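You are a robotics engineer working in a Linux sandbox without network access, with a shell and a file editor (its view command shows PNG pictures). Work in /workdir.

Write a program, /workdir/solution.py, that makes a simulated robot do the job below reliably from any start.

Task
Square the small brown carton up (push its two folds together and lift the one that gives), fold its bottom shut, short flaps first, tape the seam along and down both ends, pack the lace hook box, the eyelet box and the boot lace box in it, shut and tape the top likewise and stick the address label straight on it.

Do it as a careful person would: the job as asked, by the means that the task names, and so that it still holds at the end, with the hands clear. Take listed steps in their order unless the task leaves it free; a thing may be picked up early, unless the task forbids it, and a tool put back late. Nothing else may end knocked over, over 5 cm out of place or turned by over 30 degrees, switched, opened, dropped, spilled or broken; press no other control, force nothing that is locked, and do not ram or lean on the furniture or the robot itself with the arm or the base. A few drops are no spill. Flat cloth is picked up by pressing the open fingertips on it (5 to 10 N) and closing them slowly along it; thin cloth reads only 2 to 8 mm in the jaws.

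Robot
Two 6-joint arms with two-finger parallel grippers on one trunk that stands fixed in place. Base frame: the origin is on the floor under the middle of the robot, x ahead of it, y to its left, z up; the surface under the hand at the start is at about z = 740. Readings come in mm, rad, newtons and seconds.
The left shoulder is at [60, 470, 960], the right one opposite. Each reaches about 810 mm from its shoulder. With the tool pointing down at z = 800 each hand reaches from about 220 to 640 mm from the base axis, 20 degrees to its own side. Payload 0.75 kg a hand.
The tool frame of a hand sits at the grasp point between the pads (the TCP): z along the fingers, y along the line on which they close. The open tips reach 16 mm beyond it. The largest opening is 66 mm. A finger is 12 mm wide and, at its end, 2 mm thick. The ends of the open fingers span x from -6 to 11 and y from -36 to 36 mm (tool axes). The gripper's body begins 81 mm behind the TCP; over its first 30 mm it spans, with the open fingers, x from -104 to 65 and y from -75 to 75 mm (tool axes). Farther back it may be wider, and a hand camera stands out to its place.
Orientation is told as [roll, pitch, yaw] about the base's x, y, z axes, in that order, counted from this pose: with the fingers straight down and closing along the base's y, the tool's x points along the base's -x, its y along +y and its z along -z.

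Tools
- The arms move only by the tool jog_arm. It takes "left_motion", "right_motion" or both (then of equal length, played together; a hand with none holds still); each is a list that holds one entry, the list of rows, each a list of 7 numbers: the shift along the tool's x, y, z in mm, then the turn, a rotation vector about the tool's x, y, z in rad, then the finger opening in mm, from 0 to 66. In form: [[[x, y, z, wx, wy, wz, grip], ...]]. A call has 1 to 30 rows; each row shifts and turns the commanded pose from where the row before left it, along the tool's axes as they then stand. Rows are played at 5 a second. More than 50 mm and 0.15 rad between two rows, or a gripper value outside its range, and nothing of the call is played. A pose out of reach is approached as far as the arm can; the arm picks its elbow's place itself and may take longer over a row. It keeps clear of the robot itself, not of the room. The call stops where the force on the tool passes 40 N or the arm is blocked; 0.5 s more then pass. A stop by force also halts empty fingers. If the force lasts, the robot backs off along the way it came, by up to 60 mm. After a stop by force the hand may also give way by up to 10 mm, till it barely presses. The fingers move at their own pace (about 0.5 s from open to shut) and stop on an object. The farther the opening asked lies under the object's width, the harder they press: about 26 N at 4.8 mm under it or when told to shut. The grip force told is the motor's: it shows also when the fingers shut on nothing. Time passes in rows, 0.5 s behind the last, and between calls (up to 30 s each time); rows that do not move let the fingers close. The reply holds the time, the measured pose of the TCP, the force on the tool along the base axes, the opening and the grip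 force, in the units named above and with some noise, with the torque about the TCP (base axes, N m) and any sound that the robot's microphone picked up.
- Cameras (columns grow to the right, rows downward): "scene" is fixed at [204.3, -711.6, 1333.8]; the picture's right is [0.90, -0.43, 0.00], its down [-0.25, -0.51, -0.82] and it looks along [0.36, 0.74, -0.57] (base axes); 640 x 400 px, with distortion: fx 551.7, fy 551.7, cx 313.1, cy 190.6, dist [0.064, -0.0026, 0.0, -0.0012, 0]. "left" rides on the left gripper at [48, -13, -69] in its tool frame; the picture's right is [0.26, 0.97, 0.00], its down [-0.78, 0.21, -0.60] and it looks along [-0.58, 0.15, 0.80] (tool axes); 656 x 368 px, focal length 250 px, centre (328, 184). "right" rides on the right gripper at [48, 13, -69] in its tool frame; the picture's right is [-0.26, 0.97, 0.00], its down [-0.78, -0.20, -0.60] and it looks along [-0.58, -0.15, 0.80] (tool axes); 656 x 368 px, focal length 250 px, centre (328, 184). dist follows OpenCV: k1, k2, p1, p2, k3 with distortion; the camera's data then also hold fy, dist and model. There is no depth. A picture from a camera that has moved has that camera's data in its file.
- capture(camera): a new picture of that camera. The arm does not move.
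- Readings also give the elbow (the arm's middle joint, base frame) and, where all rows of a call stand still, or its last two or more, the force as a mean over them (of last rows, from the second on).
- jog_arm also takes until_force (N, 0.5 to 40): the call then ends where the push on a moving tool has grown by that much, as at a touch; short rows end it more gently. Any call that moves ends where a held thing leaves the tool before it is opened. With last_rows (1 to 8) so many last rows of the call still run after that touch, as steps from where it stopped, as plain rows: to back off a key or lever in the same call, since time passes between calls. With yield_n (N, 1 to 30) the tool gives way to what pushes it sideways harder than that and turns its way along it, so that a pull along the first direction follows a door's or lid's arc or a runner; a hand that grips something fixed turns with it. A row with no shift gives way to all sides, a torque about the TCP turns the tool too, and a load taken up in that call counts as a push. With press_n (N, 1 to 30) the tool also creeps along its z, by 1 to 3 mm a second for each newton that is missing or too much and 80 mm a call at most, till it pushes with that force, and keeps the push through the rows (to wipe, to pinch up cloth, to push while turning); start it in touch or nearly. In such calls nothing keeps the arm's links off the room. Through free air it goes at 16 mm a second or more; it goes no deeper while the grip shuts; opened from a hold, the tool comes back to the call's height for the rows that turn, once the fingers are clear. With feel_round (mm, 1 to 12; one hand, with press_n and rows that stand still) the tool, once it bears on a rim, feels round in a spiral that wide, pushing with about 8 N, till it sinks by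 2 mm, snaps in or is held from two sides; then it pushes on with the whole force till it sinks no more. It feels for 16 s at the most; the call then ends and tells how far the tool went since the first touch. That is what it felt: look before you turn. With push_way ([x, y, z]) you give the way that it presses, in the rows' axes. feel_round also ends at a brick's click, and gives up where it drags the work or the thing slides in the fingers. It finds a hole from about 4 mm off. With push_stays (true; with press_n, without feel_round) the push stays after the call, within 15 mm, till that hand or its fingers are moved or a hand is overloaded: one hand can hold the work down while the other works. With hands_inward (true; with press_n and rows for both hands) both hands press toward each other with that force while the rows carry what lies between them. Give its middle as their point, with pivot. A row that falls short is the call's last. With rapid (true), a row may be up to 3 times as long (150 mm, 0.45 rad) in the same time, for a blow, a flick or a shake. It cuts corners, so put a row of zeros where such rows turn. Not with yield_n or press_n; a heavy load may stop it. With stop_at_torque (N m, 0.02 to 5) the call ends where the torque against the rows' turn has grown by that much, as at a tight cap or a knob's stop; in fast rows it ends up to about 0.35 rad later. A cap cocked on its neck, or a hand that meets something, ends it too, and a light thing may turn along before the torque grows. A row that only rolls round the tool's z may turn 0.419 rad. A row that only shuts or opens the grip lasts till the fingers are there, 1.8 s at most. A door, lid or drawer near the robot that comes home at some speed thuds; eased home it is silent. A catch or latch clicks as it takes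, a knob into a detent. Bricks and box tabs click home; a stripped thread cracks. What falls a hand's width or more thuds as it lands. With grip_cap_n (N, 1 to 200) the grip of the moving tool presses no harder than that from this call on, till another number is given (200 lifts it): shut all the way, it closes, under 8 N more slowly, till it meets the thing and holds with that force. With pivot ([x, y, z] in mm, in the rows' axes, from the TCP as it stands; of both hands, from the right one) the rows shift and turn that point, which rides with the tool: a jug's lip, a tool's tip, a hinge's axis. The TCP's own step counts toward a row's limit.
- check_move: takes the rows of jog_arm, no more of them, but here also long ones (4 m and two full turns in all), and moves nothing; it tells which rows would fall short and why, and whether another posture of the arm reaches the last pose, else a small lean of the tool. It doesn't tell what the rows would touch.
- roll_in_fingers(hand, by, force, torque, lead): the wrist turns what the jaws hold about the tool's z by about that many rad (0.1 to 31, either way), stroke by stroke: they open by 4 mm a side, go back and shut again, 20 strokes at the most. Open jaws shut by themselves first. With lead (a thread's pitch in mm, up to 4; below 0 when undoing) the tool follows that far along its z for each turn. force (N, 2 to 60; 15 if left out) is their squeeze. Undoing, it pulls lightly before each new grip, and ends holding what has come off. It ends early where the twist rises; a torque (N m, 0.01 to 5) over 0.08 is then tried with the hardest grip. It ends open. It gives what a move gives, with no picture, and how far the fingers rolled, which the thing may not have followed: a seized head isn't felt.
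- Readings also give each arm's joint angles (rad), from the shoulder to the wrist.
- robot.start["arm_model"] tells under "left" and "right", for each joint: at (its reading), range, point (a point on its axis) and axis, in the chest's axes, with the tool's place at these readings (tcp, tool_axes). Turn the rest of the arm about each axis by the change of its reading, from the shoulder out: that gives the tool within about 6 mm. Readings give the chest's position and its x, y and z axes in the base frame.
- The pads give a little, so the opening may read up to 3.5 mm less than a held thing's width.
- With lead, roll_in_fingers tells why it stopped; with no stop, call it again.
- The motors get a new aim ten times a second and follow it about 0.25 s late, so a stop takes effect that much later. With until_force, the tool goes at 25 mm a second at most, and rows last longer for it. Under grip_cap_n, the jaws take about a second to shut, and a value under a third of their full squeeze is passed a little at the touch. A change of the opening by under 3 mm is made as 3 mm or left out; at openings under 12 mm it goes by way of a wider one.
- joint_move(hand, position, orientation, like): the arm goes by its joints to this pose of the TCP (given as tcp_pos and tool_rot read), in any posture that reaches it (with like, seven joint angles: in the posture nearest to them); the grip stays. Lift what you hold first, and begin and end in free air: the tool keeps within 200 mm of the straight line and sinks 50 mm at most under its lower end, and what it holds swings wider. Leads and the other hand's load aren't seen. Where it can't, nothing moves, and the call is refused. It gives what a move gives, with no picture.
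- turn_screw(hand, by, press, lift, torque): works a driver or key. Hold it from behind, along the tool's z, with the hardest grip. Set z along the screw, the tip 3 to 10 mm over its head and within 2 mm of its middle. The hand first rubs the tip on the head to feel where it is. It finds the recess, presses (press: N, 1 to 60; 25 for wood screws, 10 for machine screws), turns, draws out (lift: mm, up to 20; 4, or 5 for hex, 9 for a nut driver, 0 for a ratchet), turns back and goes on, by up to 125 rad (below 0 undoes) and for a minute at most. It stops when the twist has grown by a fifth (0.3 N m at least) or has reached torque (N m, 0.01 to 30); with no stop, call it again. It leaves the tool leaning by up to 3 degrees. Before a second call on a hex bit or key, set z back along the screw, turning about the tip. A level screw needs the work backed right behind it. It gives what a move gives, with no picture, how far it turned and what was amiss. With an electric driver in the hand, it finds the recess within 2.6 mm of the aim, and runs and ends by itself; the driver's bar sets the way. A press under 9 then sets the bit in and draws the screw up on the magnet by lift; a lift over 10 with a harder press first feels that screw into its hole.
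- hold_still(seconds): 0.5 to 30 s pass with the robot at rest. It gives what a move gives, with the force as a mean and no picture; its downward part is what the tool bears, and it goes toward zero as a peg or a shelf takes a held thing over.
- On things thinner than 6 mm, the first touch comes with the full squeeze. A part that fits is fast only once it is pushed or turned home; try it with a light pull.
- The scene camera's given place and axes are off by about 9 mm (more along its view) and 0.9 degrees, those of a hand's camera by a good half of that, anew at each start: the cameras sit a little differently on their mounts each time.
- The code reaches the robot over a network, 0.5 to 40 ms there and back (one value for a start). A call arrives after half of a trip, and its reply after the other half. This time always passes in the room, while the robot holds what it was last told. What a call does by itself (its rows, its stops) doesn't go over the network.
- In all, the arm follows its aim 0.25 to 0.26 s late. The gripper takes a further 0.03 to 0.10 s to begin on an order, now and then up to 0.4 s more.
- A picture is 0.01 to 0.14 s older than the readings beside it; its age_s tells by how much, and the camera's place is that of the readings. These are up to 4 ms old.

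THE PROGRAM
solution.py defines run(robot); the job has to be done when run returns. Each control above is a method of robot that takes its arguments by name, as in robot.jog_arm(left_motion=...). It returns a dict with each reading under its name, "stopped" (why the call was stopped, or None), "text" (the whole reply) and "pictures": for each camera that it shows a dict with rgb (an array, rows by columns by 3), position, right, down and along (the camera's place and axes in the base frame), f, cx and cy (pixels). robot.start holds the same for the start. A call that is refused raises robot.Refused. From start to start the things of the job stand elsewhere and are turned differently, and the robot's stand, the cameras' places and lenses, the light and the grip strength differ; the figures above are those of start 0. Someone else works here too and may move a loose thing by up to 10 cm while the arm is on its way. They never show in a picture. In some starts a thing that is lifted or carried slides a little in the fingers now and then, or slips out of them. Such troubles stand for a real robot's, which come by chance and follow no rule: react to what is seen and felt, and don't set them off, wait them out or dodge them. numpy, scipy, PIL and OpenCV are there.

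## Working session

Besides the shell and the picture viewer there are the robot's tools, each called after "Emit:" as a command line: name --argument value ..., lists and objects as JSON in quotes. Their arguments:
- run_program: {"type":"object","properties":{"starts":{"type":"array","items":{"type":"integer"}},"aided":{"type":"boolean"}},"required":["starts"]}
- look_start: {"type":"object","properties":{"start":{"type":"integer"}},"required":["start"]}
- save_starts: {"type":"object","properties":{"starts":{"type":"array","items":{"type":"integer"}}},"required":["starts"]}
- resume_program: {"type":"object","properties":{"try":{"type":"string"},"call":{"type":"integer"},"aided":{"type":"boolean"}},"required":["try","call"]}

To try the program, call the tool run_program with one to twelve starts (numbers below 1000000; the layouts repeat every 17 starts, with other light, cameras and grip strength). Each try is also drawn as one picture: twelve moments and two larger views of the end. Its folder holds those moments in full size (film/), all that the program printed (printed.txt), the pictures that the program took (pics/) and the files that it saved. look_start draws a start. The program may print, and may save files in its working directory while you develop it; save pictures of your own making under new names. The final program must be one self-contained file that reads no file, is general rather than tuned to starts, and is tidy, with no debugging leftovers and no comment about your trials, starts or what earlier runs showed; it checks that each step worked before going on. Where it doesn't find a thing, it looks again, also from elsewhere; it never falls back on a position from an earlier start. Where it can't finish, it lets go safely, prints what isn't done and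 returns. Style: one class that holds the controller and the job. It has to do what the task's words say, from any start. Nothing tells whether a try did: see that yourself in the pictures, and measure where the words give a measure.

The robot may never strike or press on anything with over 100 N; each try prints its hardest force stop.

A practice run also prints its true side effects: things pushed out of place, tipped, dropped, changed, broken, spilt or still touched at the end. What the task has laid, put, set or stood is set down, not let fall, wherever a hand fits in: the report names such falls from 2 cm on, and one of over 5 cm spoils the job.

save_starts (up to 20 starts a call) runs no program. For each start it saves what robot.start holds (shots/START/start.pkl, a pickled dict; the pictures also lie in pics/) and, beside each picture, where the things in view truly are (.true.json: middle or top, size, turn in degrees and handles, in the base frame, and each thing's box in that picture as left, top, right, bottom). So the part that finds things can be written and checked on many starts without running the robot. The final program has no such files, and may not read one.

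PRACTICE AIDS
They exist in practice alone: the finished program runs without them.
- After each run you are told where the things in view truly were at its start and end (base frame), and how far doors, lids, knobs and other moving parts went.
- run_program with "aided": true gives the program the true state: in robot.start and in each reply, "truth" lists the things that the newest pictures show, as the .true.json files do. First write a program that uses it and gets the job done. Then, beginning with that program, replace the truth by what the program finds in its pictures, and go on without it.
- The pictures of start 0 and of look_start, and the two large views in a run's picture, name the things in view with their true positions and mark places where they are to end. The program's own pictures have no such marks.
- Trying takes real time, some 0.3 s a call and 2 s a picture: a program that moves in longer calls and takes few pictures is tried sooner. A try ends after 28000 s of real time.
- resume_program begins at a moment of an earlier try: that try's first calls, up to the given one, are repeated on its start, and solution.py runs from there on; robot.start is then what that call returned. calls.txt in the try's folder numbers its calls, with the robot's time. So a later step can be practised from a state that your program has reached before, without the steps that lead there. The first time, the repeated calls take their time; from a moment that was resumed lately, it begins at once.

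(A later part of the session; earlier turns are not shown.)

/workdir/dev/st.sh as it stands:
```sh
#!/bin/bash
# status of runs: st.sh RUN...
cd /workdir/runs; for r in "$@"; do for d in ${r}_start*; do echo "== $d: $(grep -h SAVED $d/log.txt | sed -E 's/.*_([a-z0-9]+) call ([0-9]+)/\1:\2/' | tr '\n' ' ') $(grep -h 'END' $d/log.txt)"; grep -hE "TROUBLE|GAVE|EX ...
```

```bash
cd /workdir; cat src/50_square.py; cat dev/harness.py dev/j3.py dev/b.sh
```

```text
    # ----------------------------------------------------------------------------------- squaring and standing up

    def push_board(self):
        """Push the board a little to the left if it takes up the place where both hands can work on the carton."""
        needed = upturned_carton(np.r_[RIGHTMOST_SPOT, 90, np.zeros(4)])
        if self.leeway(needed, *(set(self.things) - {'board'}), fixtures=False) > 0:
            return

        def way(dip):
            place = self.place_of('board')
            return [absolute(place, tip_at(np.array([0, along - BOARD[1] / 2, up]), pointing(90, dip)))
                    for along, up in ((-18, 110), (-18, 0), (BOARD_SHIFT - 4, 2), (BOARD_SHIFT - 20, 6))]

        ways = ((dip, way(dip)[:2]) for dip in (68, 76))
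        _, before, end, clear = way(self.prepare('right', ways, ['table', 'carton'], 66))
        self.move(12, right=shifted(before, 12 * Z))
        self.settle('right')
        self.move(4, right=(*before, -6 * Z))
        self.move(4, right=(*shifted(end, (self.miss('right')[2] - 2) * Z), 6 * unit(end[0] - before[0])))
        self.move(8, right=clear)
        self.nudge('right', 110 * Z)
        by = self.place_of('board')[1][:2, 1] * BOARD_SHIFT
        for name in ('board', *GOODS):
            self.things[name].at[:2] += by

    def by_lying(self, along, up):
        """A point by the lying carton: from the middle of its lower wall toward its right fold, and over the table."""
        at = self.things['carton'].at
        return np.r_[at[:2], TABLE + up] + along * level(at[2])

    def lower_finger(self, along, up, axes, out):
        """The pose that has the end of the lower finger, this far off the tool's axis, at a point by the carton."""
        return tip_at(self.by_lying(along, up), axes, FINGERTIP - Y * out * np.sign(axes[2, 1]))

    def stop_way(self, heading, dip, roll):
        """How the shut left fingers come to stand on the table, with their upper edge against the left fold."""
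        axes = pointing(self.things['carton'].at[2] + heading, dip, roll)
        return [self.lower_finger(along, up, axes, 2.5) for along, up in ((-140, 95), (-114, 12), (-104, 0))]

    def hook(self, roll, angle, out=0, dx=0, dz=0):
        """The pose of the right fingertip at the right fold, or this far out from it, with the carton thus open."""
        along, up, _ = blend(X, Y, angle) * (2 * SHORT + 1 + out)
        axes = pointing(self.things['carton'].at[2] + 180, 65, roll)
        return self.lower_finger(LONG + along + dx, CARD + up + dz, axes, 20)

    def leaning(self, roll, angle):
        """The same, bearing down on the fold, so that the carton does not slide while it is leant over."""
        return (*self.hook(roll, angle, np.interp(angle, (108, 134), (-8, -1))), -np.interp(angle, (100, 125), (7, 0)) * Z)

    def hook_way(self, roll):
        first = self.things['carton'].at[3]
        return [self.hook(roll, first, 15, 0, 85), self.hook(roll, first, 11)] + [
            self.hook(roll, angle) for angle in np.linspace(first, 133, 6)]

    def squaring_room(self, enough):
        """The least room that hands and carton would have in squaring it and standing it up, where it lies."""
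        at, ignore = self.things['carton'].at, ('carton', 'table', *SIDE)
        room = self.leeway(lying_carton(np.r_[at[:3], 133]), 'carton', fixtures=False)
        for hand, way, choices, opening in (('right', self.hook_way, ROLLS, 40), ('left', self.stop_way, STOPS, 0),
                                            ('right', self.raising_way, RAISINGS, 52)):
            if room >= enough:
                options = ((choice, way(*choice)) for choice in choices)
                room = min(room, self.choose(hand, options, ignore, opening, enough).room)
        return room

    def roomy_place(self):
        """The nearest place for the flat carton that leaves good room to work, or else as much as there is."""
        here = self.things['carton'].at
        places = [np.array([*place, here[3]], float)
                  for place in product(range(340, 480, 15), range(-240, -50, 15), range(-111, -68, 7))]
        places.sort(key=lambda at: np.linalg.norm((at - here) * [1, 1, 3, 0]))
        for enough, at in product((16, 10, 5, 0), places):
            with self.supposing('carton', at):
                if self.leeway(lying_carton(at), 'carton') > enough and self.squaring_room(enough) >= enough:
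                    return at
        raise RuntimeError('there is no room to square the carton')

    def slide_flat(self):
        """Press both right fingertips on the flat carton and slide it to where there is room to work on it."""
        carton, goal = self.things['carton'], self.roomy_place()

        def way(heading, dip):
            pose = tip_at(np.array([SHORT, 0, 3 * CARD]), pointing(heading, dip))
            start, end = (absolute((np.r_[at[:2], TABLE], yawed(at[2])), pose) for at in (carton.at, goal))
            return [shifted(start, 170 * Z), start, end, shifted(end, 140 * Z)]

        _, start, end, above = self.reach_for('right', 'carton', way, list(product((90, 135), (86, 80))), 66, ['table'])
        self.move(15, right=shifted(start, 12 * Z))
        self.move(4, 3, right=(*start, -14 * Z))
        self.move(8, right=(*end, 5 * unit(end[0] - start[0]) - 14 * Z))
        self.move(4, 3, right=end)
        carton.at = goal
        self.move(8, right=above)
        self.inspect('carton', 'right')

    def break_open(self, roll, height):
        """Push the flat carton's folds together and lift the right one, which gives only if met at its crease."""
        carton, along, stop = self.things['carton'], level(self.things['carton'].at[2]), self.aim('left')
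        self.move(4, 2, right=(*self.hook(roll, 0, 10, 0, -CARD), -8 * Z))
        table, rise = self.miss('right')[2], height - 1

        def squeeze(angle, force, up):
            self.move(5, 4, left=(*stop, force * along - 6 * Z),
                      right=(*self.hook(roll, angle, 0, 0, table + up), -force * along))
            return (self.miss('right') - self.miss('left')) @ along

        for _ in range(4):
            self.move(3, right=self.hook(roll, 0, 9, 0, table + rise - CARD))
            spare = squeeze(0, 6, rise - CARD)
            error = rise + self.miss('right')[2] - height
            if abs(error) < 0.7:
                break
            rise -= 0.8 * error
        carton.at[:2] += np.clip(spare + 1, -8, 8) * along[:2]
        for angle, force, up in ((0, 22, rise - CARD), (17, 22, 0), (35, 10, 0)):
            spare = squeeze(angle, force, up)
            if spare < -10:
                self.move(5, right=self.hook(roll, angle, 0, 0, 25), left=shifted(stop, 15 * Z))
                return False
        if spare > 7:
            self.move(5, right=(*self.hook(roll, 2, 0, 0, table), -10 * along), left=(*stop, 10 * along))
            self.move(5, right=self.hook(roll, 2, 10, 0, table), left=shifted(stop, -5 * along))
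        return spare <= 7

    def square_up(self):
        """Open the flat carton, and lean it over the other way till its creases let it stand square."""
        carton, heights = self.things['carton'], [9.3, 8.5, 10, 9.3, 11, 7.5, 9.3]
        carton.spread, carton.least = (12, 12, 5, 20), (-np.inf, -np.inf, -np.inf, 2)
        while carton.at[3] < 84:
            if not heights:
                raise RuntimeError('the carton does not open square')
            for enough in (8, 6, 3, 0):
                if carton.at[3] < 60 and self.squaring_room(enough) < enough:
                    self.slide_flat()
            self.reach_for('left', 'carton', self.stop_way, STOPS, 0, ['table'])
            roll, = self.prepare('right', ((choice, self.hook_way(*choice)) for choice in ROLLS), ('carton', 'table'), 40)
            if self.refresh('carton', [self.snap('right'), self.snap('left')], 'right') < 15:
                self.open_carton(roll, heights.pop(0))
            self.inspect('carton', 'right')

    def open_carton(self, roll, height):
        carton = self.things['carton']
        axes, angle = self.aim('left')[1], carton.at[3]
        self.move(left=self.lower_finger(-114, 12, axes, 2.5), right=self.hook(roll, angle, 11, 0, 8))
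        self.settle(*SIDE)
        self.move(4, left=(*self.lower_finger(-112, 0, axes, 2.5), -5 * Z))
        self.move(4, left=self.lower_finger(-104, self.miss('left')[2] - 1, axes, 2.5))
        if angle > 8 or self.break_open(roll, height):
            self.move(5, left=self.aim('left'), right=self.hook(roll, angle if angle > 8 else 35, 0, -8))
            self.play(right=[self.hook(roll, a, 0, -7) for a in np.linspace(max(angle, 35), 82, 13)])
            if np.linalg.norm(self.miss('right')) > 18:
                self.play(right=[self.hook(roll, a, 0, -3) for a in range(77, 30, -5)])
                raise RuntimeError('the opening carton is caught on something')
            self.move(3, 4, right=self.leaning(roll, 81))
            carton.at[3] = 90
            self.nudge('left', 15 * unit(Z - axes[:, 2]))
            self.withdraw('left', 190)
            self.play(right=[self.leaning(roll, a) for a in np.linspace(82, 134, 13)])
            self.wait(30)
            self.play(right=[self.hook(roll, a, 0, -9, np.interp(a, (70, 100, 130), (12, 0, -6)))
                             for a in range(125, 69, -5)])
            self.nudge('right', 40 * Z)
        else:
            self.withdraw('left')
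        self.withdraw('right', 70)
        self.park('left')

    @staticmethod
    def pinch(crease, yaw, pitch, heading=0, aside=0, back=38):
        """The pose of the fingers on a long flap; it rises by this pitch from its crease, toward the carton's right."""
        axes = yawed(yaw - 90) @ spin(1, np.radians(pitch))
        return tip_at(crease + axes @ [-back, aside, 0], axes @ pointing(heading, 0, -90), 3 * X)

    @staticmethod
    def right_crease(spot, rim):
        return np.r_[spot[:2], rim] + (SHORT + CARD / 2) * level(spot[2] - 90)

    def free_spot(self, spot, shape, needs=lambda at: []):
        """The place near this one where the standing carton has room, and a way for each (hand, opening, ways)."""
        best, found = -np.inf, None
        for cost, shift in SHIFTS:
            at = np.r_[np.add(spot, shift), 90, np.zeros(4)]
            if 10 - cost > best:
                room = min(10, self.leeway(shape(at), 'carton') - 5)
                for hand, opening, ways in needs(at) if room - cost > best else []:
                    if room - cost > best:
                        room = min(room, self.choose(hand, ways, ('carton', *SIDE), opening, room).room)
                if room > -3 and room - cost > best:
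                    best, found = room - cost, at
        if found is None:
            raise RuntimeError('there is no free place for the carton')
        return found

    def raising_way(self, heading, dip, early, spot=FOLDING_SPOT):
        """How the right hand takes the lying carton by its upper bottom flap and stands it on its top flaps."""
        yaw = self.things['carton'].at[2] + 180
        crease = self.by_lying(0, 2 * SHORT + 1.5 * CARD) + HIGH * level(yaw + 90)
        end = self.right_crease(spot, TABLE + FLAP + 2 * HIGH)
        rise = 40 * level(yaw - 90) * (1 - early) + early * (end - crease) * [1, 1, 0] + 90 * Z
        swing = [self.pinch(crease + rise * [t, t, np.sin(min(1, 1.6 * t) * np.pi / 2)], yaw, dip + (90 - dip) * t, heading)
                 for t in np.linspace(0, 1, 12)]
        before = shifted(swing[0], 62 * level(yaw + 90) - 3 * Z)
        rest = self.pinch(end, spot[2], 90, heading)
        return [shifted(before, 30 * Z), before, *swing, shifted(rest, 50 * Z), rest]

    def carry_by_flap(self, way):
        """Shut the fingers on a flap at the way's first pose, carry the carton along it and let go."""
        self.move(12, right=way[0])
        self.settle('right')
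        if not 1 < self.fingers('right', 0) < 7:
            self.fingers('right', 44)
            self.nudge('right', -65 * way[0][1][:, 2], 12)
            raise RuntimeError('the fingers missed the flap')
        self.play(right=[pose for a, b in zip(way, way[1:-1]) for pose in between(a, b, 15, 4.5)])
        self.set_down('right', way[-1], 28)
        self.fingers('right', 36)

    def stand_up(self):
        """Stand the squared carton on its top flaps."""
        carton, spot = self.things['carton'], self.free_spot(FOLDING_SPOT, upturned_carton)
        way = self.reach_for('right', 'carton', self.raising_way, [(*choice, spot) for choice in RAISINGS], 52)
        self.move(right=way[1])
        self.carry_by_flap(way[2:])
        spot[3] = carton.at[3]
        self.stands(upturned_carton, spot, TABLE + FLAP + 2 * HIGH)
        self.nudge('right', -80 * self.aim('right')[1][:, 2])
        self.inspect('carton', 'right', 'left')

    def stands(self, shape, at, rim):
        """Note that the carton now stands with open flaps, whose long creases are at this height."""
        self.add('carton', shape, at, ('card',), ('amber',), (12, 12, 6, 5, 15, 15, 15, 15), range(-30, 150, 10)).rim = rim

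    def working_ways(self, at):
        """The tightest ways that the hands take at the carton if it stands here: in taping it and clamping it."""
        with self.supposing('carton', at):
            flap, dips, (roll,), aside = LONG_PUSHERS['left']
            holding = self.pushing(flap, 100, dips, roll, aside), self.holding(-58, -2, 0, -35), self.holding(0, 55, 0, 0)
            needs = [('right', 22, [(None, self.far_way(*FAR_STARTS[2]) + self.near_way(NEAR_PITCHES[-1]))]),
                     ('left', 50, [(None, [pose[:2] for pose in holding])])]
            if self.things['carton'].shape is upturned_carton:
                needs += self.turning_ways(np.r_[at[:2], TURNED_YAW], 0.15)
            return needs

    def shift_carton(self, spot):
        """Lift the empty carton by a long flap and stand it on the free place nearest to the spot."""
        carton = self.things['carton']
        spot = self.free_spot(spot, carton.shape, self.working_ways)

        def way(heading):
            pitch = 90 - carton.at[4]
            start = self.pinch(self.right_crease(carton.at, carton.rim), carton.at[2], pitch, heading)
            end = self.pinch(self.right_crease(spot, carton.rim), spot[2], pitch, heading)
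            return [shifted(start, -85 * start[1][:, 2]), start, shifted(start, 28 * Z), shifted(end, 28 * Z), end]

        self.carry_by_flap(self.reach_for('right', 'carton', way, [(0,), (15,), (-15,)], 36)[1:])
        carton.at[:3] = spot[:3]
        self.nudge('right', -80 * self.aim('right')[1][:, 2])
        self.inspect('carton', 'right', 'left')


# ======================================================================== dev harness
import sys, pickle, time, traceback, marshal, types, glob, os, json
np.set_printoptions(precision=1, suppress=True, linewidth=220)
class Spy:
    def __init__(y, robot, s): y.r = robot; y.s = s
< truncated lines 267-342 >
... * np.hypot(G[0, 0], G[1, 0]) + 1e-3)]
        w = least_squares(f, np.zeros(3)).x; G = turn(w) @ G0; t = s.T['small brown carton']; u = level(t['yaw']); v = np.cross(Z, u) * (1 if t['centre'][2] > 830 else -1)
        m = np.array(t['centre'], float) + v * 1.75 + blend(u, v, s.T['left wall']['now']) * 70 + Z * 53.5; far = u * np.sign(u @ level(s.things['carton'].at[2])); B = np.c_[far, np.cross(Z, far), Z]
        return f" ROLLER{(c + G @ GUN_ROLLER - m) @ B} turned{w @ G0} axle{np.degrees(G[:, 2] @ B)[[0, 2]]}"
    def err(s, h, tag=''):
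        s.log('  ', tag, h, 'at', s.pose(h)[0], 'miss', s.miss(h), 'F', np.array(s.reply[h + '_force']), 'w', s.width(h))
    def save(s, name):
        import copy
        d = {k: v for k, v in s.__dict__.items() if k not in ('robot', 'reply', 'trace', 'shots', 'out', 't0', 'res')}
        d['things'] = {k: (t.colours, t.at, {a: b for a, b in vars(t).items() if a not in ('colours', 'at', 'shape', 'bulk')}, pack_fn(t.shape), pack_fn(t.bulk)) for k, t in s.things.items()}
        d['arm'] = {h: Record(**{**vars(a), 'held': a.held and (a.held[0], Record(**{**vars(a.held[1]), 'shape': pack_fn(a.held[1].shape), 'bulk': pack_fn(a.held[1].bulk)}))}) for h, a in s.arm.items()}
        pickle.dump(d, open(name + '.pkl', 'wb')); s.log('SAVED', name, 'call', s.n)
    def load(s, path):
        d = pickle.load(open(path, 'rb')); T = dict(s.T)
        d['things'] = {k: Record(colours=c, at=at, shape=unpack_fn(a), bulk=unpack_fn(b), **rest) for k, (c, at, rest, a, b) in d['things'].items()}
        for a in d['arm'].values():
            if a.held: a.held[1].shape, a.held[1].bulk = unpack_fn(a.held[1].shape), unpack_fn(a.held[1].bulk)
        s.__dict__.update(d); s.T.update(T)
        for t in [*s.things.values(), *(a.held[1] for a in s.arm.values() if a.held)]: t.least = getattr(t, 'least', -np.inf)
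    def dump(s): pickle.dump(s.shots, open('shots.pkl', 'wb')); pickle.dump(s.trace, open('trace.pkl', 'wb'))
def pack_fn(f):
    if f is None: return None
    return f.__closure__[0].cell_contents if f.__closure__ else f.__name__
def unpack_fn(x): return None if x is None else globals()[x] if isinstance(x, str) else resting(x)
def run(robot):
    s = Dev(robot)
    try: job(s)
    except Exception: s.log('EXC', traceback.format_exc()[-1500:]); print('EXC', traceback.format_exc()[-120:])
    finally: s.log('END real', round(time.time() - s.t0)); s.dump()
def why(s,hand,poses,ignore=(),opening=None):
    way=poses[:1]+[p for a,b in zip(poses,poses[1:]) for p in between(a,b)]; ob=s.obstacles(ignore); out=[]
    names=['table','base','mast','leaflet','wall']['table' in ignore:]+[n for n,t in s.things.items() if n not in ignore for _ in (t.bulk or t.shape)(t.at)]
    for bend in (1,-1):
        q=inverse(hand,way,bend)
        if not np.isfinite(q).all(): return 'far@%d/%d'%(np.isnan(q).any(1).argmax(),len(q))
        P,r=s.spheres(hand,q,s.arm[hand].grip if opening is None else opening); T={}
        for k,n in enumerate(names):
            g=gaps(P[:,2:],[b[k:k+1] for b in ob.boxes])-r[2:]; T[f'{n}#{k}/s{g.min(0).argmin()+2}']=g.min(1)
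        for h,(p,pr) in ob.arms.items():
            if h!=hand: T['arm']=(np.linalg.norm(P[:,:,None]-p[:,None],axis=3)-r[:,None]-pr).min((1,2))
        d=np.linalg.norm(P[:,10:,None]-P[:,None,:7],axis=3)-r[10:,None]-r[:7]; T[f'self/s{d.min((0,2)).argmin()+10}']=d.min((1,2))
        m=np.minimum(q-JOINT_LOW,JOINT_HIGH-q); T[f'joint{m.min(0).argmin()}']=300*m.min(1)-8; st=np.linalg.norm(P[:,9]-shoulder(hand),axis=1); T['near']=st-125; T['far']=2*(602-st); T['straight']=200*np.abs(q[:,4])-25
        k=min(T,key=lambda k:T[k].min()); out.append((T[k].min(),f'{k}@{T[k].argmin()}/{len(q)}'))
    return max(out)[1]
STOP = os.environ.get('X', None) or open('/workdir/tmp/stop').read().strip()
NAMES = 'survey room square stand short crease1 shift1 tape1 turn shift2 pack0 pack1 pack2 crease2 tape2 label'.split()
def steps(s): return [(n, f) for n, (_, f) in zip(NAMES, s.steps())]
def key(r): return '%.1f_%.0f_%.0f' % (r['time'], r['left_tcp_pos'][0] * 10, r['right_tcp_pos'][1] * 10)
def job(s):
    S = steps(s); names = [n for n, _ in S]; first = 0
    if s.robot.start['time'] > 1:
        f = min(glob.glob('/workdir/tmp/ck/*.pkl'), key=lambda f: np.abs(np.array(os.path.basename(f).split('_')[:3], float) - np.array(key(s.robot.start).split('_'), float)) @ [1, 1, 1] - os.path.getmtime(f) * 1e-7)
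        s.load(f); first = names.index(f[:-4].split('_')[-1]) + 1; s.log('LOADED', f)
    for name, fn in S[first:]:
        def step():
            s.stage = name; s.log('=====', name)
            try: fn()
            except (RuntimeError, s.robot.Refused) as e:
                s.log('TROUBLE', name, e, '@' + '>'.join(f.name for f in traceback.extract_tb(e.__traceback__)[1:6] if f.name not in ('follow', 'play'))); s.dump(); raise
        if not s.attempt(name, step): s.log('GAVE UP', name); break
        s.wait(0.5); s.save('/workdir/tmp/ck/' + key(s.reply) + '_' + name); s.dump()
        if name == STOP: break
#!/bin/bash
# build a dev solution: src + harness + job file
cd /workdir; cat src/[1-8]*.py dev/harness.py "$@" > solution.py; python3 -c "import ast;ast.parse(open('solution.py').read())"
```

```bash
cd /workdir; sed -n 1,82p dev/harness.py | cut -c1-260; cat dev/t16.py dev/off.py dev/t18.py | cut -c1-240
```

```text
# ======================================================================== dev harness
import sys, pickle, time, traceback, marshal, types, glob, os, json
np.set_printoptions(precision=1, suppress=True, linewidth=220)
class Spy:
    def __init__(y, robot, s): y.r = robot; y.s = s
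    def __getattr__(y, k): return getattr(y.r, k)
    def capture(y, camera):
        y.got = r = y.r.capture(camera=camera); y.s.n += 1; y.s.take(r); return r
class Dev(CartonPacker):
    def __init__(s, robot):
        s.n = 0; s.T = {}; s.shots = []; s.trace = []; s.out = open('log.txt', 'w', buffering=1); s.t0 = time.time()
        super().__init__(Spy(robot, s)); s.take(robot.start)
    def log(s, *a): print(f"[{s.n} {s.reply['time']:.0f}s]", *a, file=s.out)
    def take(s, r):
        s.fresh = {t['name'].replace('small brown carton ', ''): t for t in r.get('truth', [])}; s.T.update(s.fresh)
    def call(s, control, **k):
        s.n += 1
        r = super().call(control, **k); s.take(r)
        ex = [x for x in r['text'].split('\n') if not x.startswith(('left_', 'right_', 'chest', 'time', 'right joints', 'left joints', 'stops so far', 'Stops so far'))]
        if ex and control != 'capture': s.log('  !!', control, [x[:200] for x in ex], np.array(r['left_force']), np.array(r['right_force']))
        return r
    def snap(s, camera):
        v = super().snap(camera); r = s.reply; v.index = len(s.shots)
        s.shots.append(dict(n=s.n, cam=camera, reply={k: x for k, x in r.items() if k not in ('pictures', 'truth')}, T=dict(s.T), fresh=list(s.fresh),
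            nominal=s.nominal, pic={k: x for k, x in s.robot.got['pictures'][camera].items() if k != 'rgb'}, mount=dict(s.mount), off={h: s.arm[h].offset for h in SIDE},
            things={k: t.at.copy() for k, t in s.things.items()}, stage=getattr(s, 'stage', '')))
        return v
    def name_of(s, thing): return next((k for k, t in s.things.items() if t is thing), str(thing.colours))
    def measure(s, views, thing, guess):
        at, sup = super().measure(views, thing, guess)
        s.log('  measure', s.name_of(thing), [v.index for v in views], 'from', np.array(guess), 'to', at, f'sup {sup:.2f} sh {s.share(views, thing.colours, thing.shape(at)):.2f}', s.true_of(thing)); return at, sup
    def true_of(s, thing):
        k = {'card': 'small brown carton', 'blue': 'lace hook box', 'yellow': 'eyelet box', 'green': 'boot lace box', 'white': 'address label', 'red': 'red tape gun'}[thing.colours[0]]
        if s.name_of(thing) == 'board': k = 'goods board'
        t = s.T.get(k)
        if not t: return ''
        if k == 'small brown carton' and 'left wall' in s.T:
            W = s.T['left wall']['now']; fl = {k.replace(' flap', '').replace(' bottom', 'B').replace(' top', 'T'): round(v['now']) for k, v in s.T.items() if 'flap' in k and abs(v['now']) > 2}
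            c = np.array(t['centre'], float)
            if c[2] > 770:
                sg = 1 if c[2] > 830 else -1; u = level(t['yaw']); v = np.cross(Z, u) * sg; c = c + v * 1.75 + blend(u, v, W) * 70
            return f"TRUE {c} {t['yaw']} tilt {t['tilt']} W {W} {fl}"
        return f"TRUE {t['centre']} {t['yaw']} tilt {t['tilt']}"
    def align(s, views, colours, shape, guess, *a):
        at, sup = super().align(views, colours, shape, guess, *a)
        if len(guess) < 3: s.log('  align', [v.index for v in views], at, f'sup {sup:.2f}', s.T.get('red tape gun', {}).get('centre'))
        return at, sup
    def calibrate(s, views):
        sup = super().calibrate(views); s.log('calibrate', f'{sup:.2f}', s.things['carton'].at, s.true_of(s.things['carton']), {h: np.degrees(a.offset) for h, a in s.arm.items()}, s.mount); return sup
    def choose(s, hand, options, *a, **k):
        t = time.time(); seen = []; b = super().choose(hand, ((seen.append(o) or o) for o in options), *a, **k)
        if sys._getframe(1).f_code.co_name == 'prepare' and b.room < 5: s.log('  WHY', [why(s, hand, p, *a[:2]) for c, p in seen[:8]])
        if sys._getframe(1).f_code.co_name == 'prepare' and (b.room < 5 or getattr(b, 'choice', 0) is not None): s.log('  choose', hand, getattr(b, 'choice', None), f'room {b.room:.0f}', np.degrees(getattr(b, 'start', 0)).round(), f'{time.time() - t:.1f}s')
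        return b
    def follow(s, paths, pushes=None):
        try:
            super().follow(paths, pushes)
            if getattr(s, 'watch', 0) and s.arm['right'].held and s.arm['right'].push.any(): s.snap('scene')
        finally:
            for h in paths:
                a = s.arm[h]; s.trace.append(dict(h=h, n=s.n, who=sys._getframe(1).f_code.co_name, cmd=inverse(h, [a.command], np.sign(a.goal[4]))[0], q=s.read_joints(h), sense=a.sense, push=a.push, held=bool(a.loads), F=s.reply[h + '_force'], adrift=a.adrift,
            f = sys._getframe(1)
            while f.f_code.co_name in ('play', 'move', 'nudge', 'follow', 'roll', 'fold_both', 'dab'): f = f.f_back
            if f.f_code.co_name not in ('sweep', 'withdraw'):
                out = ''
                for h in SIDE:
                    a = s.arm[h]
                    if h in paths or a.push.any():
                        p, R = s.pose(h); out += f" {h[0].upper()} tip{(p + R @ a.tip).round(1)} m{s.miss(h)} F{np.array(s.reply[h + '_force']).round()}" + (f" w{s.width(h)} g{s.reply[h + '_grasp_force']}" if abs(s.width(h) - a.grip) > 0.5 else '')
                if s.arm['right'].held and s.arm['right'].held[0] == 'tape gun' and 'red tape gun' in s.fresh and type(s) is Dev and 'carton' in s.things: out += s.roller()
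                c = s.things.get('carton'); tr = s.true_of(c) if c else ''
                s.log(f'   .{f.f_code.co_name}:{f.f_lineno}', out.replace('[ ', '[').replace('  ', ' ').replace('. ', ' ').replace('.]', ']'), tr if tr != getattr(s, 'tr', '') else ''); s.tr = tr
    def wait(s, seconds):
        r = super().wait(seconds)
        if seconds > 1: s.log('   .wait', r['left_width'], r['right_width'], r['right_grasp_force'], s.true_of(s.things['carton']))
        return r
    def roller(s):
        g = s.T['red tape gun']; c = np.array(g['centre'], float); d = np.array(g['handles'][0]) - c; G0 = s.pose('right')[1] @ s.arm['right'].grasp[1].T
        def f(w):
            G = turn(w) @ G0; y = np.radians(g['yaw'])
exec(open('/workdir/dev/off.py').read())
import re
ims=[]
for d in sorted(glob.glob('/workdir/runs/089_start*')):
    L=[l for l in open(d+'/res.txt') if 'turned' in l]
    if not L: continue
    s,V=load_run(d); out=[]
    for l in L:
        t=l.split(); v=V[int(t[3])]; tr=float(re.search(r'turned \[\s*\S+\s+(\S+)',l)[1])+5.5
        if t[2]=='open': continue
        P=forward('right',v.q+s.arm['right'].offset)
        def shape(at):
            g=(GUN_GRIP+[at[1],at[2],0],pointing(0,35-at[0])); A=P[1]@g[1].T
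            return placed([GUN_BODY[1]],P[0]-A@g[0],A)
        best=max((s.align([v],('amber',),shape,(g,0,0),(10,4,4),(12,6,3)) for g in (7,22)),key=lambda r:r[1])
        out.append(f"{t[2][0]}{tr:.1f}>{best[0][0]:.1f}({best[1]:.1f})")
        if t[2]=='lifted' and t[0]=='0' and t[1]=='0': ims.append(overlay(s,v,v.rgb,shape(best[0]),('amber',))[:230,230:560])
    print(d[-8:],' '.join(out))
sheet(ims,4)
import pickle,glob,time,sys,numpy as np,cv2
np.set_printoptions(precision=1,suppress=True,linewidth=220)
src=''.join(open(f).read() for f in sorted(glob.glob('/workdir/src/[1-8]*.py')))
exec(compile(src,'SRC','exec'),globals())
class Replay:
    class Refused(Exception): pass
    def __init__(s,start): s.start=start
    def capture(s,camera): return s.next
def replay(s,reply):
    s.robot.next=reply; return s.snap(next(iter(reply['pictures'])))
def overlay(s,view,rgb,parts,colours=None,reach=3):
    im=rgb.copy(); o=s.outlines(view,s.lens(view),parts); m=s.silhouette(view,o)
    if colours: 
        e=s.evidence(view,colours); im=(im*0.7+np.stack([np.clip(e,0,1),0*e,np.clip(-e,0,1)],2)*60).astype(np.uint8)
    im[(m-cv2.erode(m,np.ones((3,3),np.uint8)))>0]=(255,255,0); return im
def sheet(ims,c=3,out='/workdir/tmp/v.png',k=1):
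    h=max(i.shape[0] for i in ims); w=max(i.shape[1] for i in ims); W=np.zeros((h*((len(ims)+c-1)//c),w*c,3),np.uint8)
    for j,i in enumerate(ims): W[j//c*h:j//c*h+i.shape[0],j%c*w:j%c*w+i.shape[1]]=i
    cv2.imwrite(out,cv2.resize(W[...,::-1],None,fx=k,fy=k,interpolation=cv2.INTER_AREA))
def load_run(d):
    """views of a dev run, with the calibration that held at its end"""
    S=pickle.load(open(d+'/shots.pkl','rb')); F=sorted(glob.glob(d+'/pics/*.png'),key=lambda f:int(f.split('/')[-1].split('_')[0]))[-len(S):]
    s=CartonPacker(Replay(S[0]['reply'])); s.nominal=S[-1]['nominal']; s.mount=S[-1]['mount']; V=[]
    for h in SIDE: s.arm[h].offset=S[-1]['off'][h]
    for x,f in zip(S,F):
        assert x['cam'] in f.split('/')[-1],(x['cam'],f)
        rgb=cv2.imread(f)[...,::-1].copy(); s.reply=x['reply']; v=replay(s,{'pictures':{x['cam']:{**x['pic'],'rgb':rgb}}}); v.rgb=rgb; v.T=x['T']; v.shot=x; V.append(v)
    return s,V
def classes(v):
    pal={'mat':(60,140,90),'card':(190,140,80),'white':(230,230,230),'red':(255,0,0),'amber':(255,150,0),'yellow':(255,255,0),'green':(0,255,0),'blue':(0,0,255),'cloth':(255,0,255)}
    k=np.argmin([np.min([np.linalg.norm(v.chroma-np.float32(c),axis=2) for c in cs],0) for cs in COLOURS.values()],0)
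    return (np.array([pal.get(n,(0,255,255)) for n in COLOURS])[k]*np.clip((v.bright-32)/22,0,1)[...,None]).astype(np.uint8)
import sys,re,glob,numpy as np
for d in sorted(glob.glob('/workdir/runs/'+sys.argv[1]+'*')):
    out=[]; cur=None
    for l in open(d+'/log.txt'):
        m=re.search(r'^\[(\d+) .*\.(\w+):\d+ .*ROLLER\[([^]]*)\] turned\[([^]]*)\]',l)
        if 'TROUBLE tape' in l and cur is not None: cur.append('!'+l.split('TROUBLE')[1][7:28].strip())
        if 'heard' in l and cur is not None: cur.append(re.search(r'heard: ([a-z, ]*)',l).group(1).replace('rip','r').replace('snap','S').replace(', ',''))
        if not m: continue
        ro=np.array(m[3].split(),float); tu=np.array(m[4].split(),float)
        if m[2]=='fetch_gun': cur=[f'{m[1]} d{tu[1]:.0f}']; out.append(cur); seen=set()
        elif cur is not None:
            k=(m[2],ro[0]>0)
            if k not in seen and m[2] in('start_tape','round_near_edge'): cur.append(f'[{ro[1]:.0f} d{tu[1]:.0f}]'); seen.add(k)
            if m[2]=='roll_on_wall' : cur.append(f'{ro[1]:.0f}/{ro[2]:.0f}')
    for c in out: print(d[-3:],' '.join(c))
```

```bash
cd /workdir; dev/st.sh 090 2>&1 | cut -c1-220; python3 dev/t18.py 090 | cut -c1-220; nproc
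```

```text
== 090_start101: survey:108 room:117 square:201 stand:226 short:246 crease1:290 shift1:317 tape1:420 turn:448 shift2:472 pack0:521 pack1:548 pack2:606 crease2:648 tape2:737 label:808  [808 1538s] END real 3316
[378 769s] TROUBLE tape1 the move was stopped (out of reach) @shut_and_tape>finish_tape>roll_on_wall>roll>move
[634 1224s]   !! jog_arm ['stopped in row 2 (right hand): the held thing left the tool'] [2.8 0.  4.3] [4.9 3.1 2.4]
== 090_start102: survey:91 room:92 square:143 stand:171 short:192 crease1:232 shift1:256  [595 1196s] END real 2589
[331 700s] TROUBLE tape1 the tape did not stick @shut_and_tape>finish_tape>touch_wall>roll_on_wall
[417 865s] TROUBLE tape1 the right arm cannot reach its place @shut_and_tape>start_tape>touch_wall>roll_on_wall>roll
[529 1068s]   !! jog_arm ['heard: thud', 'stopped in row 12 (right hand): the held thing left the tool'] [-3.  10.6 -2.8] [ 2.2 -1.4  1.7]
[529 1068s] TROUBLE tape1 the move was stopped (stopped in row 12 (right hand): the held thing left the tool) @shut_and_tape>return_gun>travel>sweep
[579 1157s] TROUBLE tape1 there is no room for the right hand @shut_and_tape>fetch_gun>reach_for>prepare
[595 1196s] GAVE UP tape1
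== 090_start103: survey:112 room:113 square:162 stand:189 short:209 crease1:249 shift1:274 tape1:425 turn:451 shift2:474 pack0:525 pack1:571 pack2:611 crease2:649 tape2:766 label:842  [842 1623s] END real 3156
[308 660s]   !! jog_arm ['stopped in row 8 (right hand): the held thing left the tool'] [-1.9  2.4  2.6] [ 2.5 -1.9 -1.5]
[308 660s] TROUBLE tape1 the move was stopped (stopped in row 8 (right hand): the held thing left the tool) @shut_and_tape>fetch_gun>move
[718 1407s] TROUBLE tape2 the tape did not stick @shut_and_tape>finish_tape>roll_on_wall
== 090_start104: survey:104 room:105 square:151 stand:174 short:195 crease1:238 shift1:262 tape1:363 turn:391 shift2:414 pack0:461 pack1:513 pack2:570 crease2:612 tape2:719 label:792  [792 1511s] END real 2934
[205 455s]   !! jog_arm ['stopped in row 3 (right hand): the held thing left the tool'] [-0.5  1.3 -2.5] [2.8 4.6 2.1]
[224 510s]   !! jog_arm ['stopped in row 3 (right hand): the held thing left the tool'] [0.1 0.1 0. ] [-0.5 -0.1  2. ]
[598 1172s]   !! jog_arm ['stopped in row 2 (right hand): the held thing left the tool'] [1.8 0.7 0. ] [1.3 1.1 1.8]
== 090_start105: survey:91 room:92 square:151 stand:175 short:196 crease1:243 shift1:269 tape1:379 turn:408 shift2:435 pack0:486 pack1:542  [680 1317s] END real 2616
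[229 521s]   !! jog_arm ['stopped in row 1 (right hand): the held thing left the tool'] [2.8 0.2 1.7] [2.5 2.  2.2]
[592 1126s] TROUBLE pack2 the boot lace box is not in the carton @pack
[615 1178s] TROUBLE pack2 there is no place to pass the boot lace box on @pack>pass_on>passing_place
[638 1228s] TROUBLE pack2 there is no place to pass the boot lace box on @pack>pass_on>passing_place
[661 1277s] TROUBLE pack2 there is no place to pass the boot lace box on @pack>pass_on>passing_place
[680 1317s] GAVE UP pack2
== 090_start107: survey:95 room:96 square:135 stand:161 short:182 crease1:229 shift1:255  [407 795s] END real 1776
[194 404s]   !! jog_arm ['stopped in row 1 (right hand): the held thing left the tool'] [-1.2  0.9 -2.7] [3.  4.3 2.9]
[304 625s] TROUBLE tape1 the tape did not stick @shut_and_tape>start_tape>roll_on_wall
[407 795s] EXC Traceback (most recent call last):
    if not s.attempt(name, step): s.log('GAVE UP', name); break
TypeError: unsupported operand type(s) for +: 'NoneType' and 'int'
== 090_start109: survey:92 room:93 square:138 stand:166 short:187 crease1:233 shift1:254 tape1:358  [434 1004s] END real 2429
[219 475s]   !! jog_arm ['stopped in row 6 (right hand): the held thing left the tool'] [ 0.1 -0.2  1.1] [3.6 2.3 2.2]
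[358 742s] TROUBLE turn there is no free place for the carton @turn_over>free_spot
[377 808s] TROUBLE turn there is no free place for the carton @turn_over>free_spot
[396 873s] TROUBLE turn there is no free place for the carton @turn_over>free_spot
[415 939s] TROUBLE turn there is no free place for the carton @turn_over>free_spot
[434 1004s] GAVE UP turn
== 090_start111: survey:91 room:92 square:140 stand:166 short:186 crease1:227 shift1:251 tape1:359 turn:386 shift2:414 pack0:465 pack1:517 pack2:576 crease2:619  [795 1557s] END real 3317
[605 1186s]   !! jog_arm ['stopped in row 2 (right hand): the held thing left the tool'] [-0.2 -0.2  0.2] [2.9 1.5 1.5]
[689 1348s] TROUBLE tape2 the tape did not stick @shut_and_tape>finish_tape>touch_wall>roll_on_wall
[730 1422s] TROUBLE tape2 there is no room for the right hand @shut_and_tape>hold_shut>shut_long_flaps>face_flaps>prepare
[753 1470s] TROUBLE tape2 there is no room for the right hand @shut_and_tape>hold_shut>shut_long_flaps>face_flaps>prepare
[776 1518s] TROUBLE tape2 there is no room for the right hand @shut_and_tape>hold_shut>shut_long_flaps>face_flaps>prepare
[795 1557s] GAVE UP tape2
== 090_start113: survey:101 room:102 square:173 stand:203 short:221 crease1:267 shift1:293 tape1:394 turn:422 shift2:445 pack0:496 pack1:542 pack2:599 crease2:641  [733 1496s] END real 2871
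[233 521s]   !! jog_arm ['stopped in row 2 (right hand): the held thing left the tool'] [3.4 1.  3.5] [-4.2 -6.9 -2.6]
[645 1318s] TROUBLE tape2 there is no room for the right hand @shut_and_tape>hold_shut>shut_long_flaps>face_flaps>prepare
[668 1364s] TROUBLE tape2 there is no room for the right hand @shut_and_tape>hold_shut>shut_long_flaps>face_flaps>prepare
[691 1410s] TROUBLE tape2 there is no room for the right hand @shut_and_tape>hold_shut>shut_long_flaps>face_flaps>prepare
[714 1456s] TROUBLE tape2 there is no room for the right hand @shut_and_tape>hold_shut>shut_long_flaps>face_flaps>prepare
[733 1496s] GAVE UP tape2
== 090_start115: survey:108 room:109 square:215 stand:239 short:260 crease1:304 shift1:329 tape1:443 turn:470 shift2:495 pack0:542 pack1:586 pack2:638 crease2:680  [843 1620s] END real 3305
[271 546s]   !! jog_arm ['stopped in row 3 (right hand): the held thing left the tool'] [-1.3  0.5 -1.9] [2.  3.3 2.4]
[290 599s]   !! jog_arm ['stopped in row 1 (right hand): the held thing left the tool'] [ 0.2 -0.5  0.3] [2.1 2.5 1.4]
[414 811s] TROUBLE tape1 the move was stopped (out of reach) @shut_and_tape>return_gun>move
[649 1199s]   !! jog_arm ['stopped in row 4 (right hand): the held thing left the tool'] [ 3.6 -1.3  3.7] [4.9 4.1 2.3]
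[666 1245s]   !! jog_arm ['stopped in row 2 (right hand): the held thing left the tool'] [ 0.1 -0.2  0.1] [0.  0.9 0.8]
[702 1322s] TROUBLE tape2 the long flaps are not held shut @shut_and_tape>hold_shut>shut_long_flaps
[743 1407s] TROUBLE tape2 the long flaps are not held shut @shut_and_tape>hold_shut>shut_long_flaps
[784 1492s] TROUBLE tape2 the long flaps are not held shut @shut_and_tape>hold_shut>shut_long_flaps
== 090_start116: survey:99 room:100 square:141 stand:166 short:185 crease1:230 shift1:254 tape1:351 turn:379 shift2:406 pack0:433 pack1:487 pack2:533 crease2:575 tape2:674 label:747  [747 1446s] END real 2992
[197 417s]   !! jog_arm ['stopped in row 3 (right hand): the held thing left the tool'] [-1.3  1.3 -2.3] [4.1 3.1 3.1]
[216 473s]   !! jog_arm ['stopped in row 2 (right hand): the held thing left the tool'] [ 0.2 -0.6 -0.5] [3.4 1.1 3.3]
[561 1104s]   !! jog_arm ['stopped in row 2 (right hand): the held thing left the tool'] [ 0.8 -0.9  0. ] [-0.2  0.3 -0.3]
== 090_start117: survey:90 room:91 square:177 stand:205 short:224 crease1:271 shift1:297 tape1:391 turn:417 shift2:443 pack0:527 pack1:575 pack2:622 crease2:667 tape2:768  [1062 1930s] END real 3753
[235 499s]   !! jog_arm ['stopped in row 1 (right hand): the held thing left the tool'] [-1.7  0.8 -2.6] [-4.3 -4.9 -2.6]
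[257 555s]   !! jog_arm ['stopped in row 2 (right hand): the held thing left the tool'] [ 0.2 -0.3  0.2] [3.7 2.7 1.1]
[480 931s] TROUBLE pack0 the fingers missed the lace hook box @pack>pick
[633 1177s]   !! jog_arm ['stopped in row 2 (right hand): the held thing left the tool'] [ 4.7 -0.6  6.4] [5.4 5.1 2.8]
[653 1225s]   !! jog_arm ['stopped in row 2 (right hand): the held thing left the tool'] [0.8 0.2 0. ] [4.1 0.9 3.1]
[838 1540s] TROUBLE label the label is not on the carton @stick_label>check_label
[923 1690s] TROUBLE label the label is not on the carton @stick_label>check_label
[1010 1839s] TROUBLE label the label is not on the carton @stick_label>check_label
101 351 d-0 [0 d-0] r -1/-46 rr -4/-13 r rrr rr [-2 d-1] r -2/-24 -5/-36 !the move was stopped r S
101 678 d-0 [1 d0] r 1/-44 r r -1/-9 r rrr rr [-3 d-1] r -5/-24 rSr -6/-54 S
102 292 d0 [20 d4] 20/-56 19/-53 20/-53 r 6/-54 r 4/-23 r rrr rr [20 d6] 20/-17 19/-17 19/-17 20/-17 20/-16 21/-16 22/-9 23/-5 18/16 !the tape did not stic rS
102 394 d1 [-117 d-36] -119/-11 -120/-8 -120/-9 -120/-10 -118/-10 -118/-8 -118/-7 !the right arm cannot
102 488 d2 [11 d2] 12/-46 r 11/-43 r -4/-15 r rrr rr [6 d2] 9/-21 r 8/-20 r r 6/-52 S thud !the move was stopped !there is no room for
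103 308 d-6 !the move was stopped
103 364 d0 [-2 d0] r -4/-46 rr -11/-12 r rrr rr [-5 d-0] -2/-23 -3/-24 r -4/-23 r -7/-52 S
103 682 d-1 [-5 d-0] r -0/-46 r -4/-11 r rrr rr [-12 d-1] -11/-22 -12/-22 r -13/-22 -16/-53 -15/-54 -18/-54 -19/-54 -22/-52 -22/-51 !the tape did not stic S
104 298 d0 [-1 d0] r 0/-42 rr -8/-12 r rrr rr [-11 d-1] -3/-26 r -3/-25 r -5/-56 S
104 645 d0 [1 d1] r 1/-42 r r -0/-9 r rrr rr [-6 d0] r -5/-26 rSr -8/-56 S
105 306 d-0 [1 d-0] r -4/-48 rr -12/-16 r rrr rr [-5 d-1] -7/-16 -5/-15 r -4/-14 r -9/-44 S
107 286 d-0 [-2 d-0] r -1/-44 r -18/-13 -18/-8 -20/-8 -20/-10 -20/-10 -20/-10 !the tape did not stic S
107 381 d1 [1 d0] r 3/-46 r -10/-14 r
109 286 d-0 [-12 d-4] -9/-45 -10/-41 -11/-42 -10/-40 r -10/-42 r -14/-16 r rrr rrr [0 d-1] r 5/-31 r 7/-54 S
111 284 d1 [-4 d1] r -1/-47 r rr -6/-18 r rrr rr [-4 d-0] -5/-23 -4/-25 r -5/-24 r -5/-55 S
111 654 d1 [11 d3] r 12/-50 rr 9/-15 S [21 d5] 22/-32 22/-33 23/-31 24/-31 23/-30 22/-24 22/-22 23/-15 21/-11 !the tape did not stic !there is no room for !there is no room for !there is no room for
113 328 d1 [3 d1] r 1/-46 r r -11/-15 r rrr rr [1 d0] 2/-18 1/-18 r -0/-17 r -4/-48 S !there is no room for !there is no room for !there is no room for !there is no room for
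115 365 d0 [6 d1] r 3/-41 rr -12/-11 r rrrr rr [3 d0] 2/-11 3/-11 r 4/-12 r 2/-42 S !the move was stopped !the long flaps are no !the long flaps are no !the long flaps are no !the long flaps are no
116 287 d0 [-4 d-1] r -1/-46 r rr -4/-14 r rrr rr [0 d-1] -1/-21 1/-21 r -0/-22 r -2/-52 S
116 613 d1 [5 d1] r 6/-44 rr 3/-10 r rrr rr [-1 d-0] 1/-23 r -2/-24 r -6/-52 SrSrSrS
117 329 d0 [5 d1] r 4/-42 r rr -7/-9 r rrr rr [6 d-0] 5/-24 4/-24 r 5/-25 r -1/-54 S
117 702 d1 [3 d1] r 5/-36 r -6/2 r rrr rr [-2 d-1] -3/-26 -6/-26 -4/-26 r -5/-27 rSr -12/-59 S
2
```

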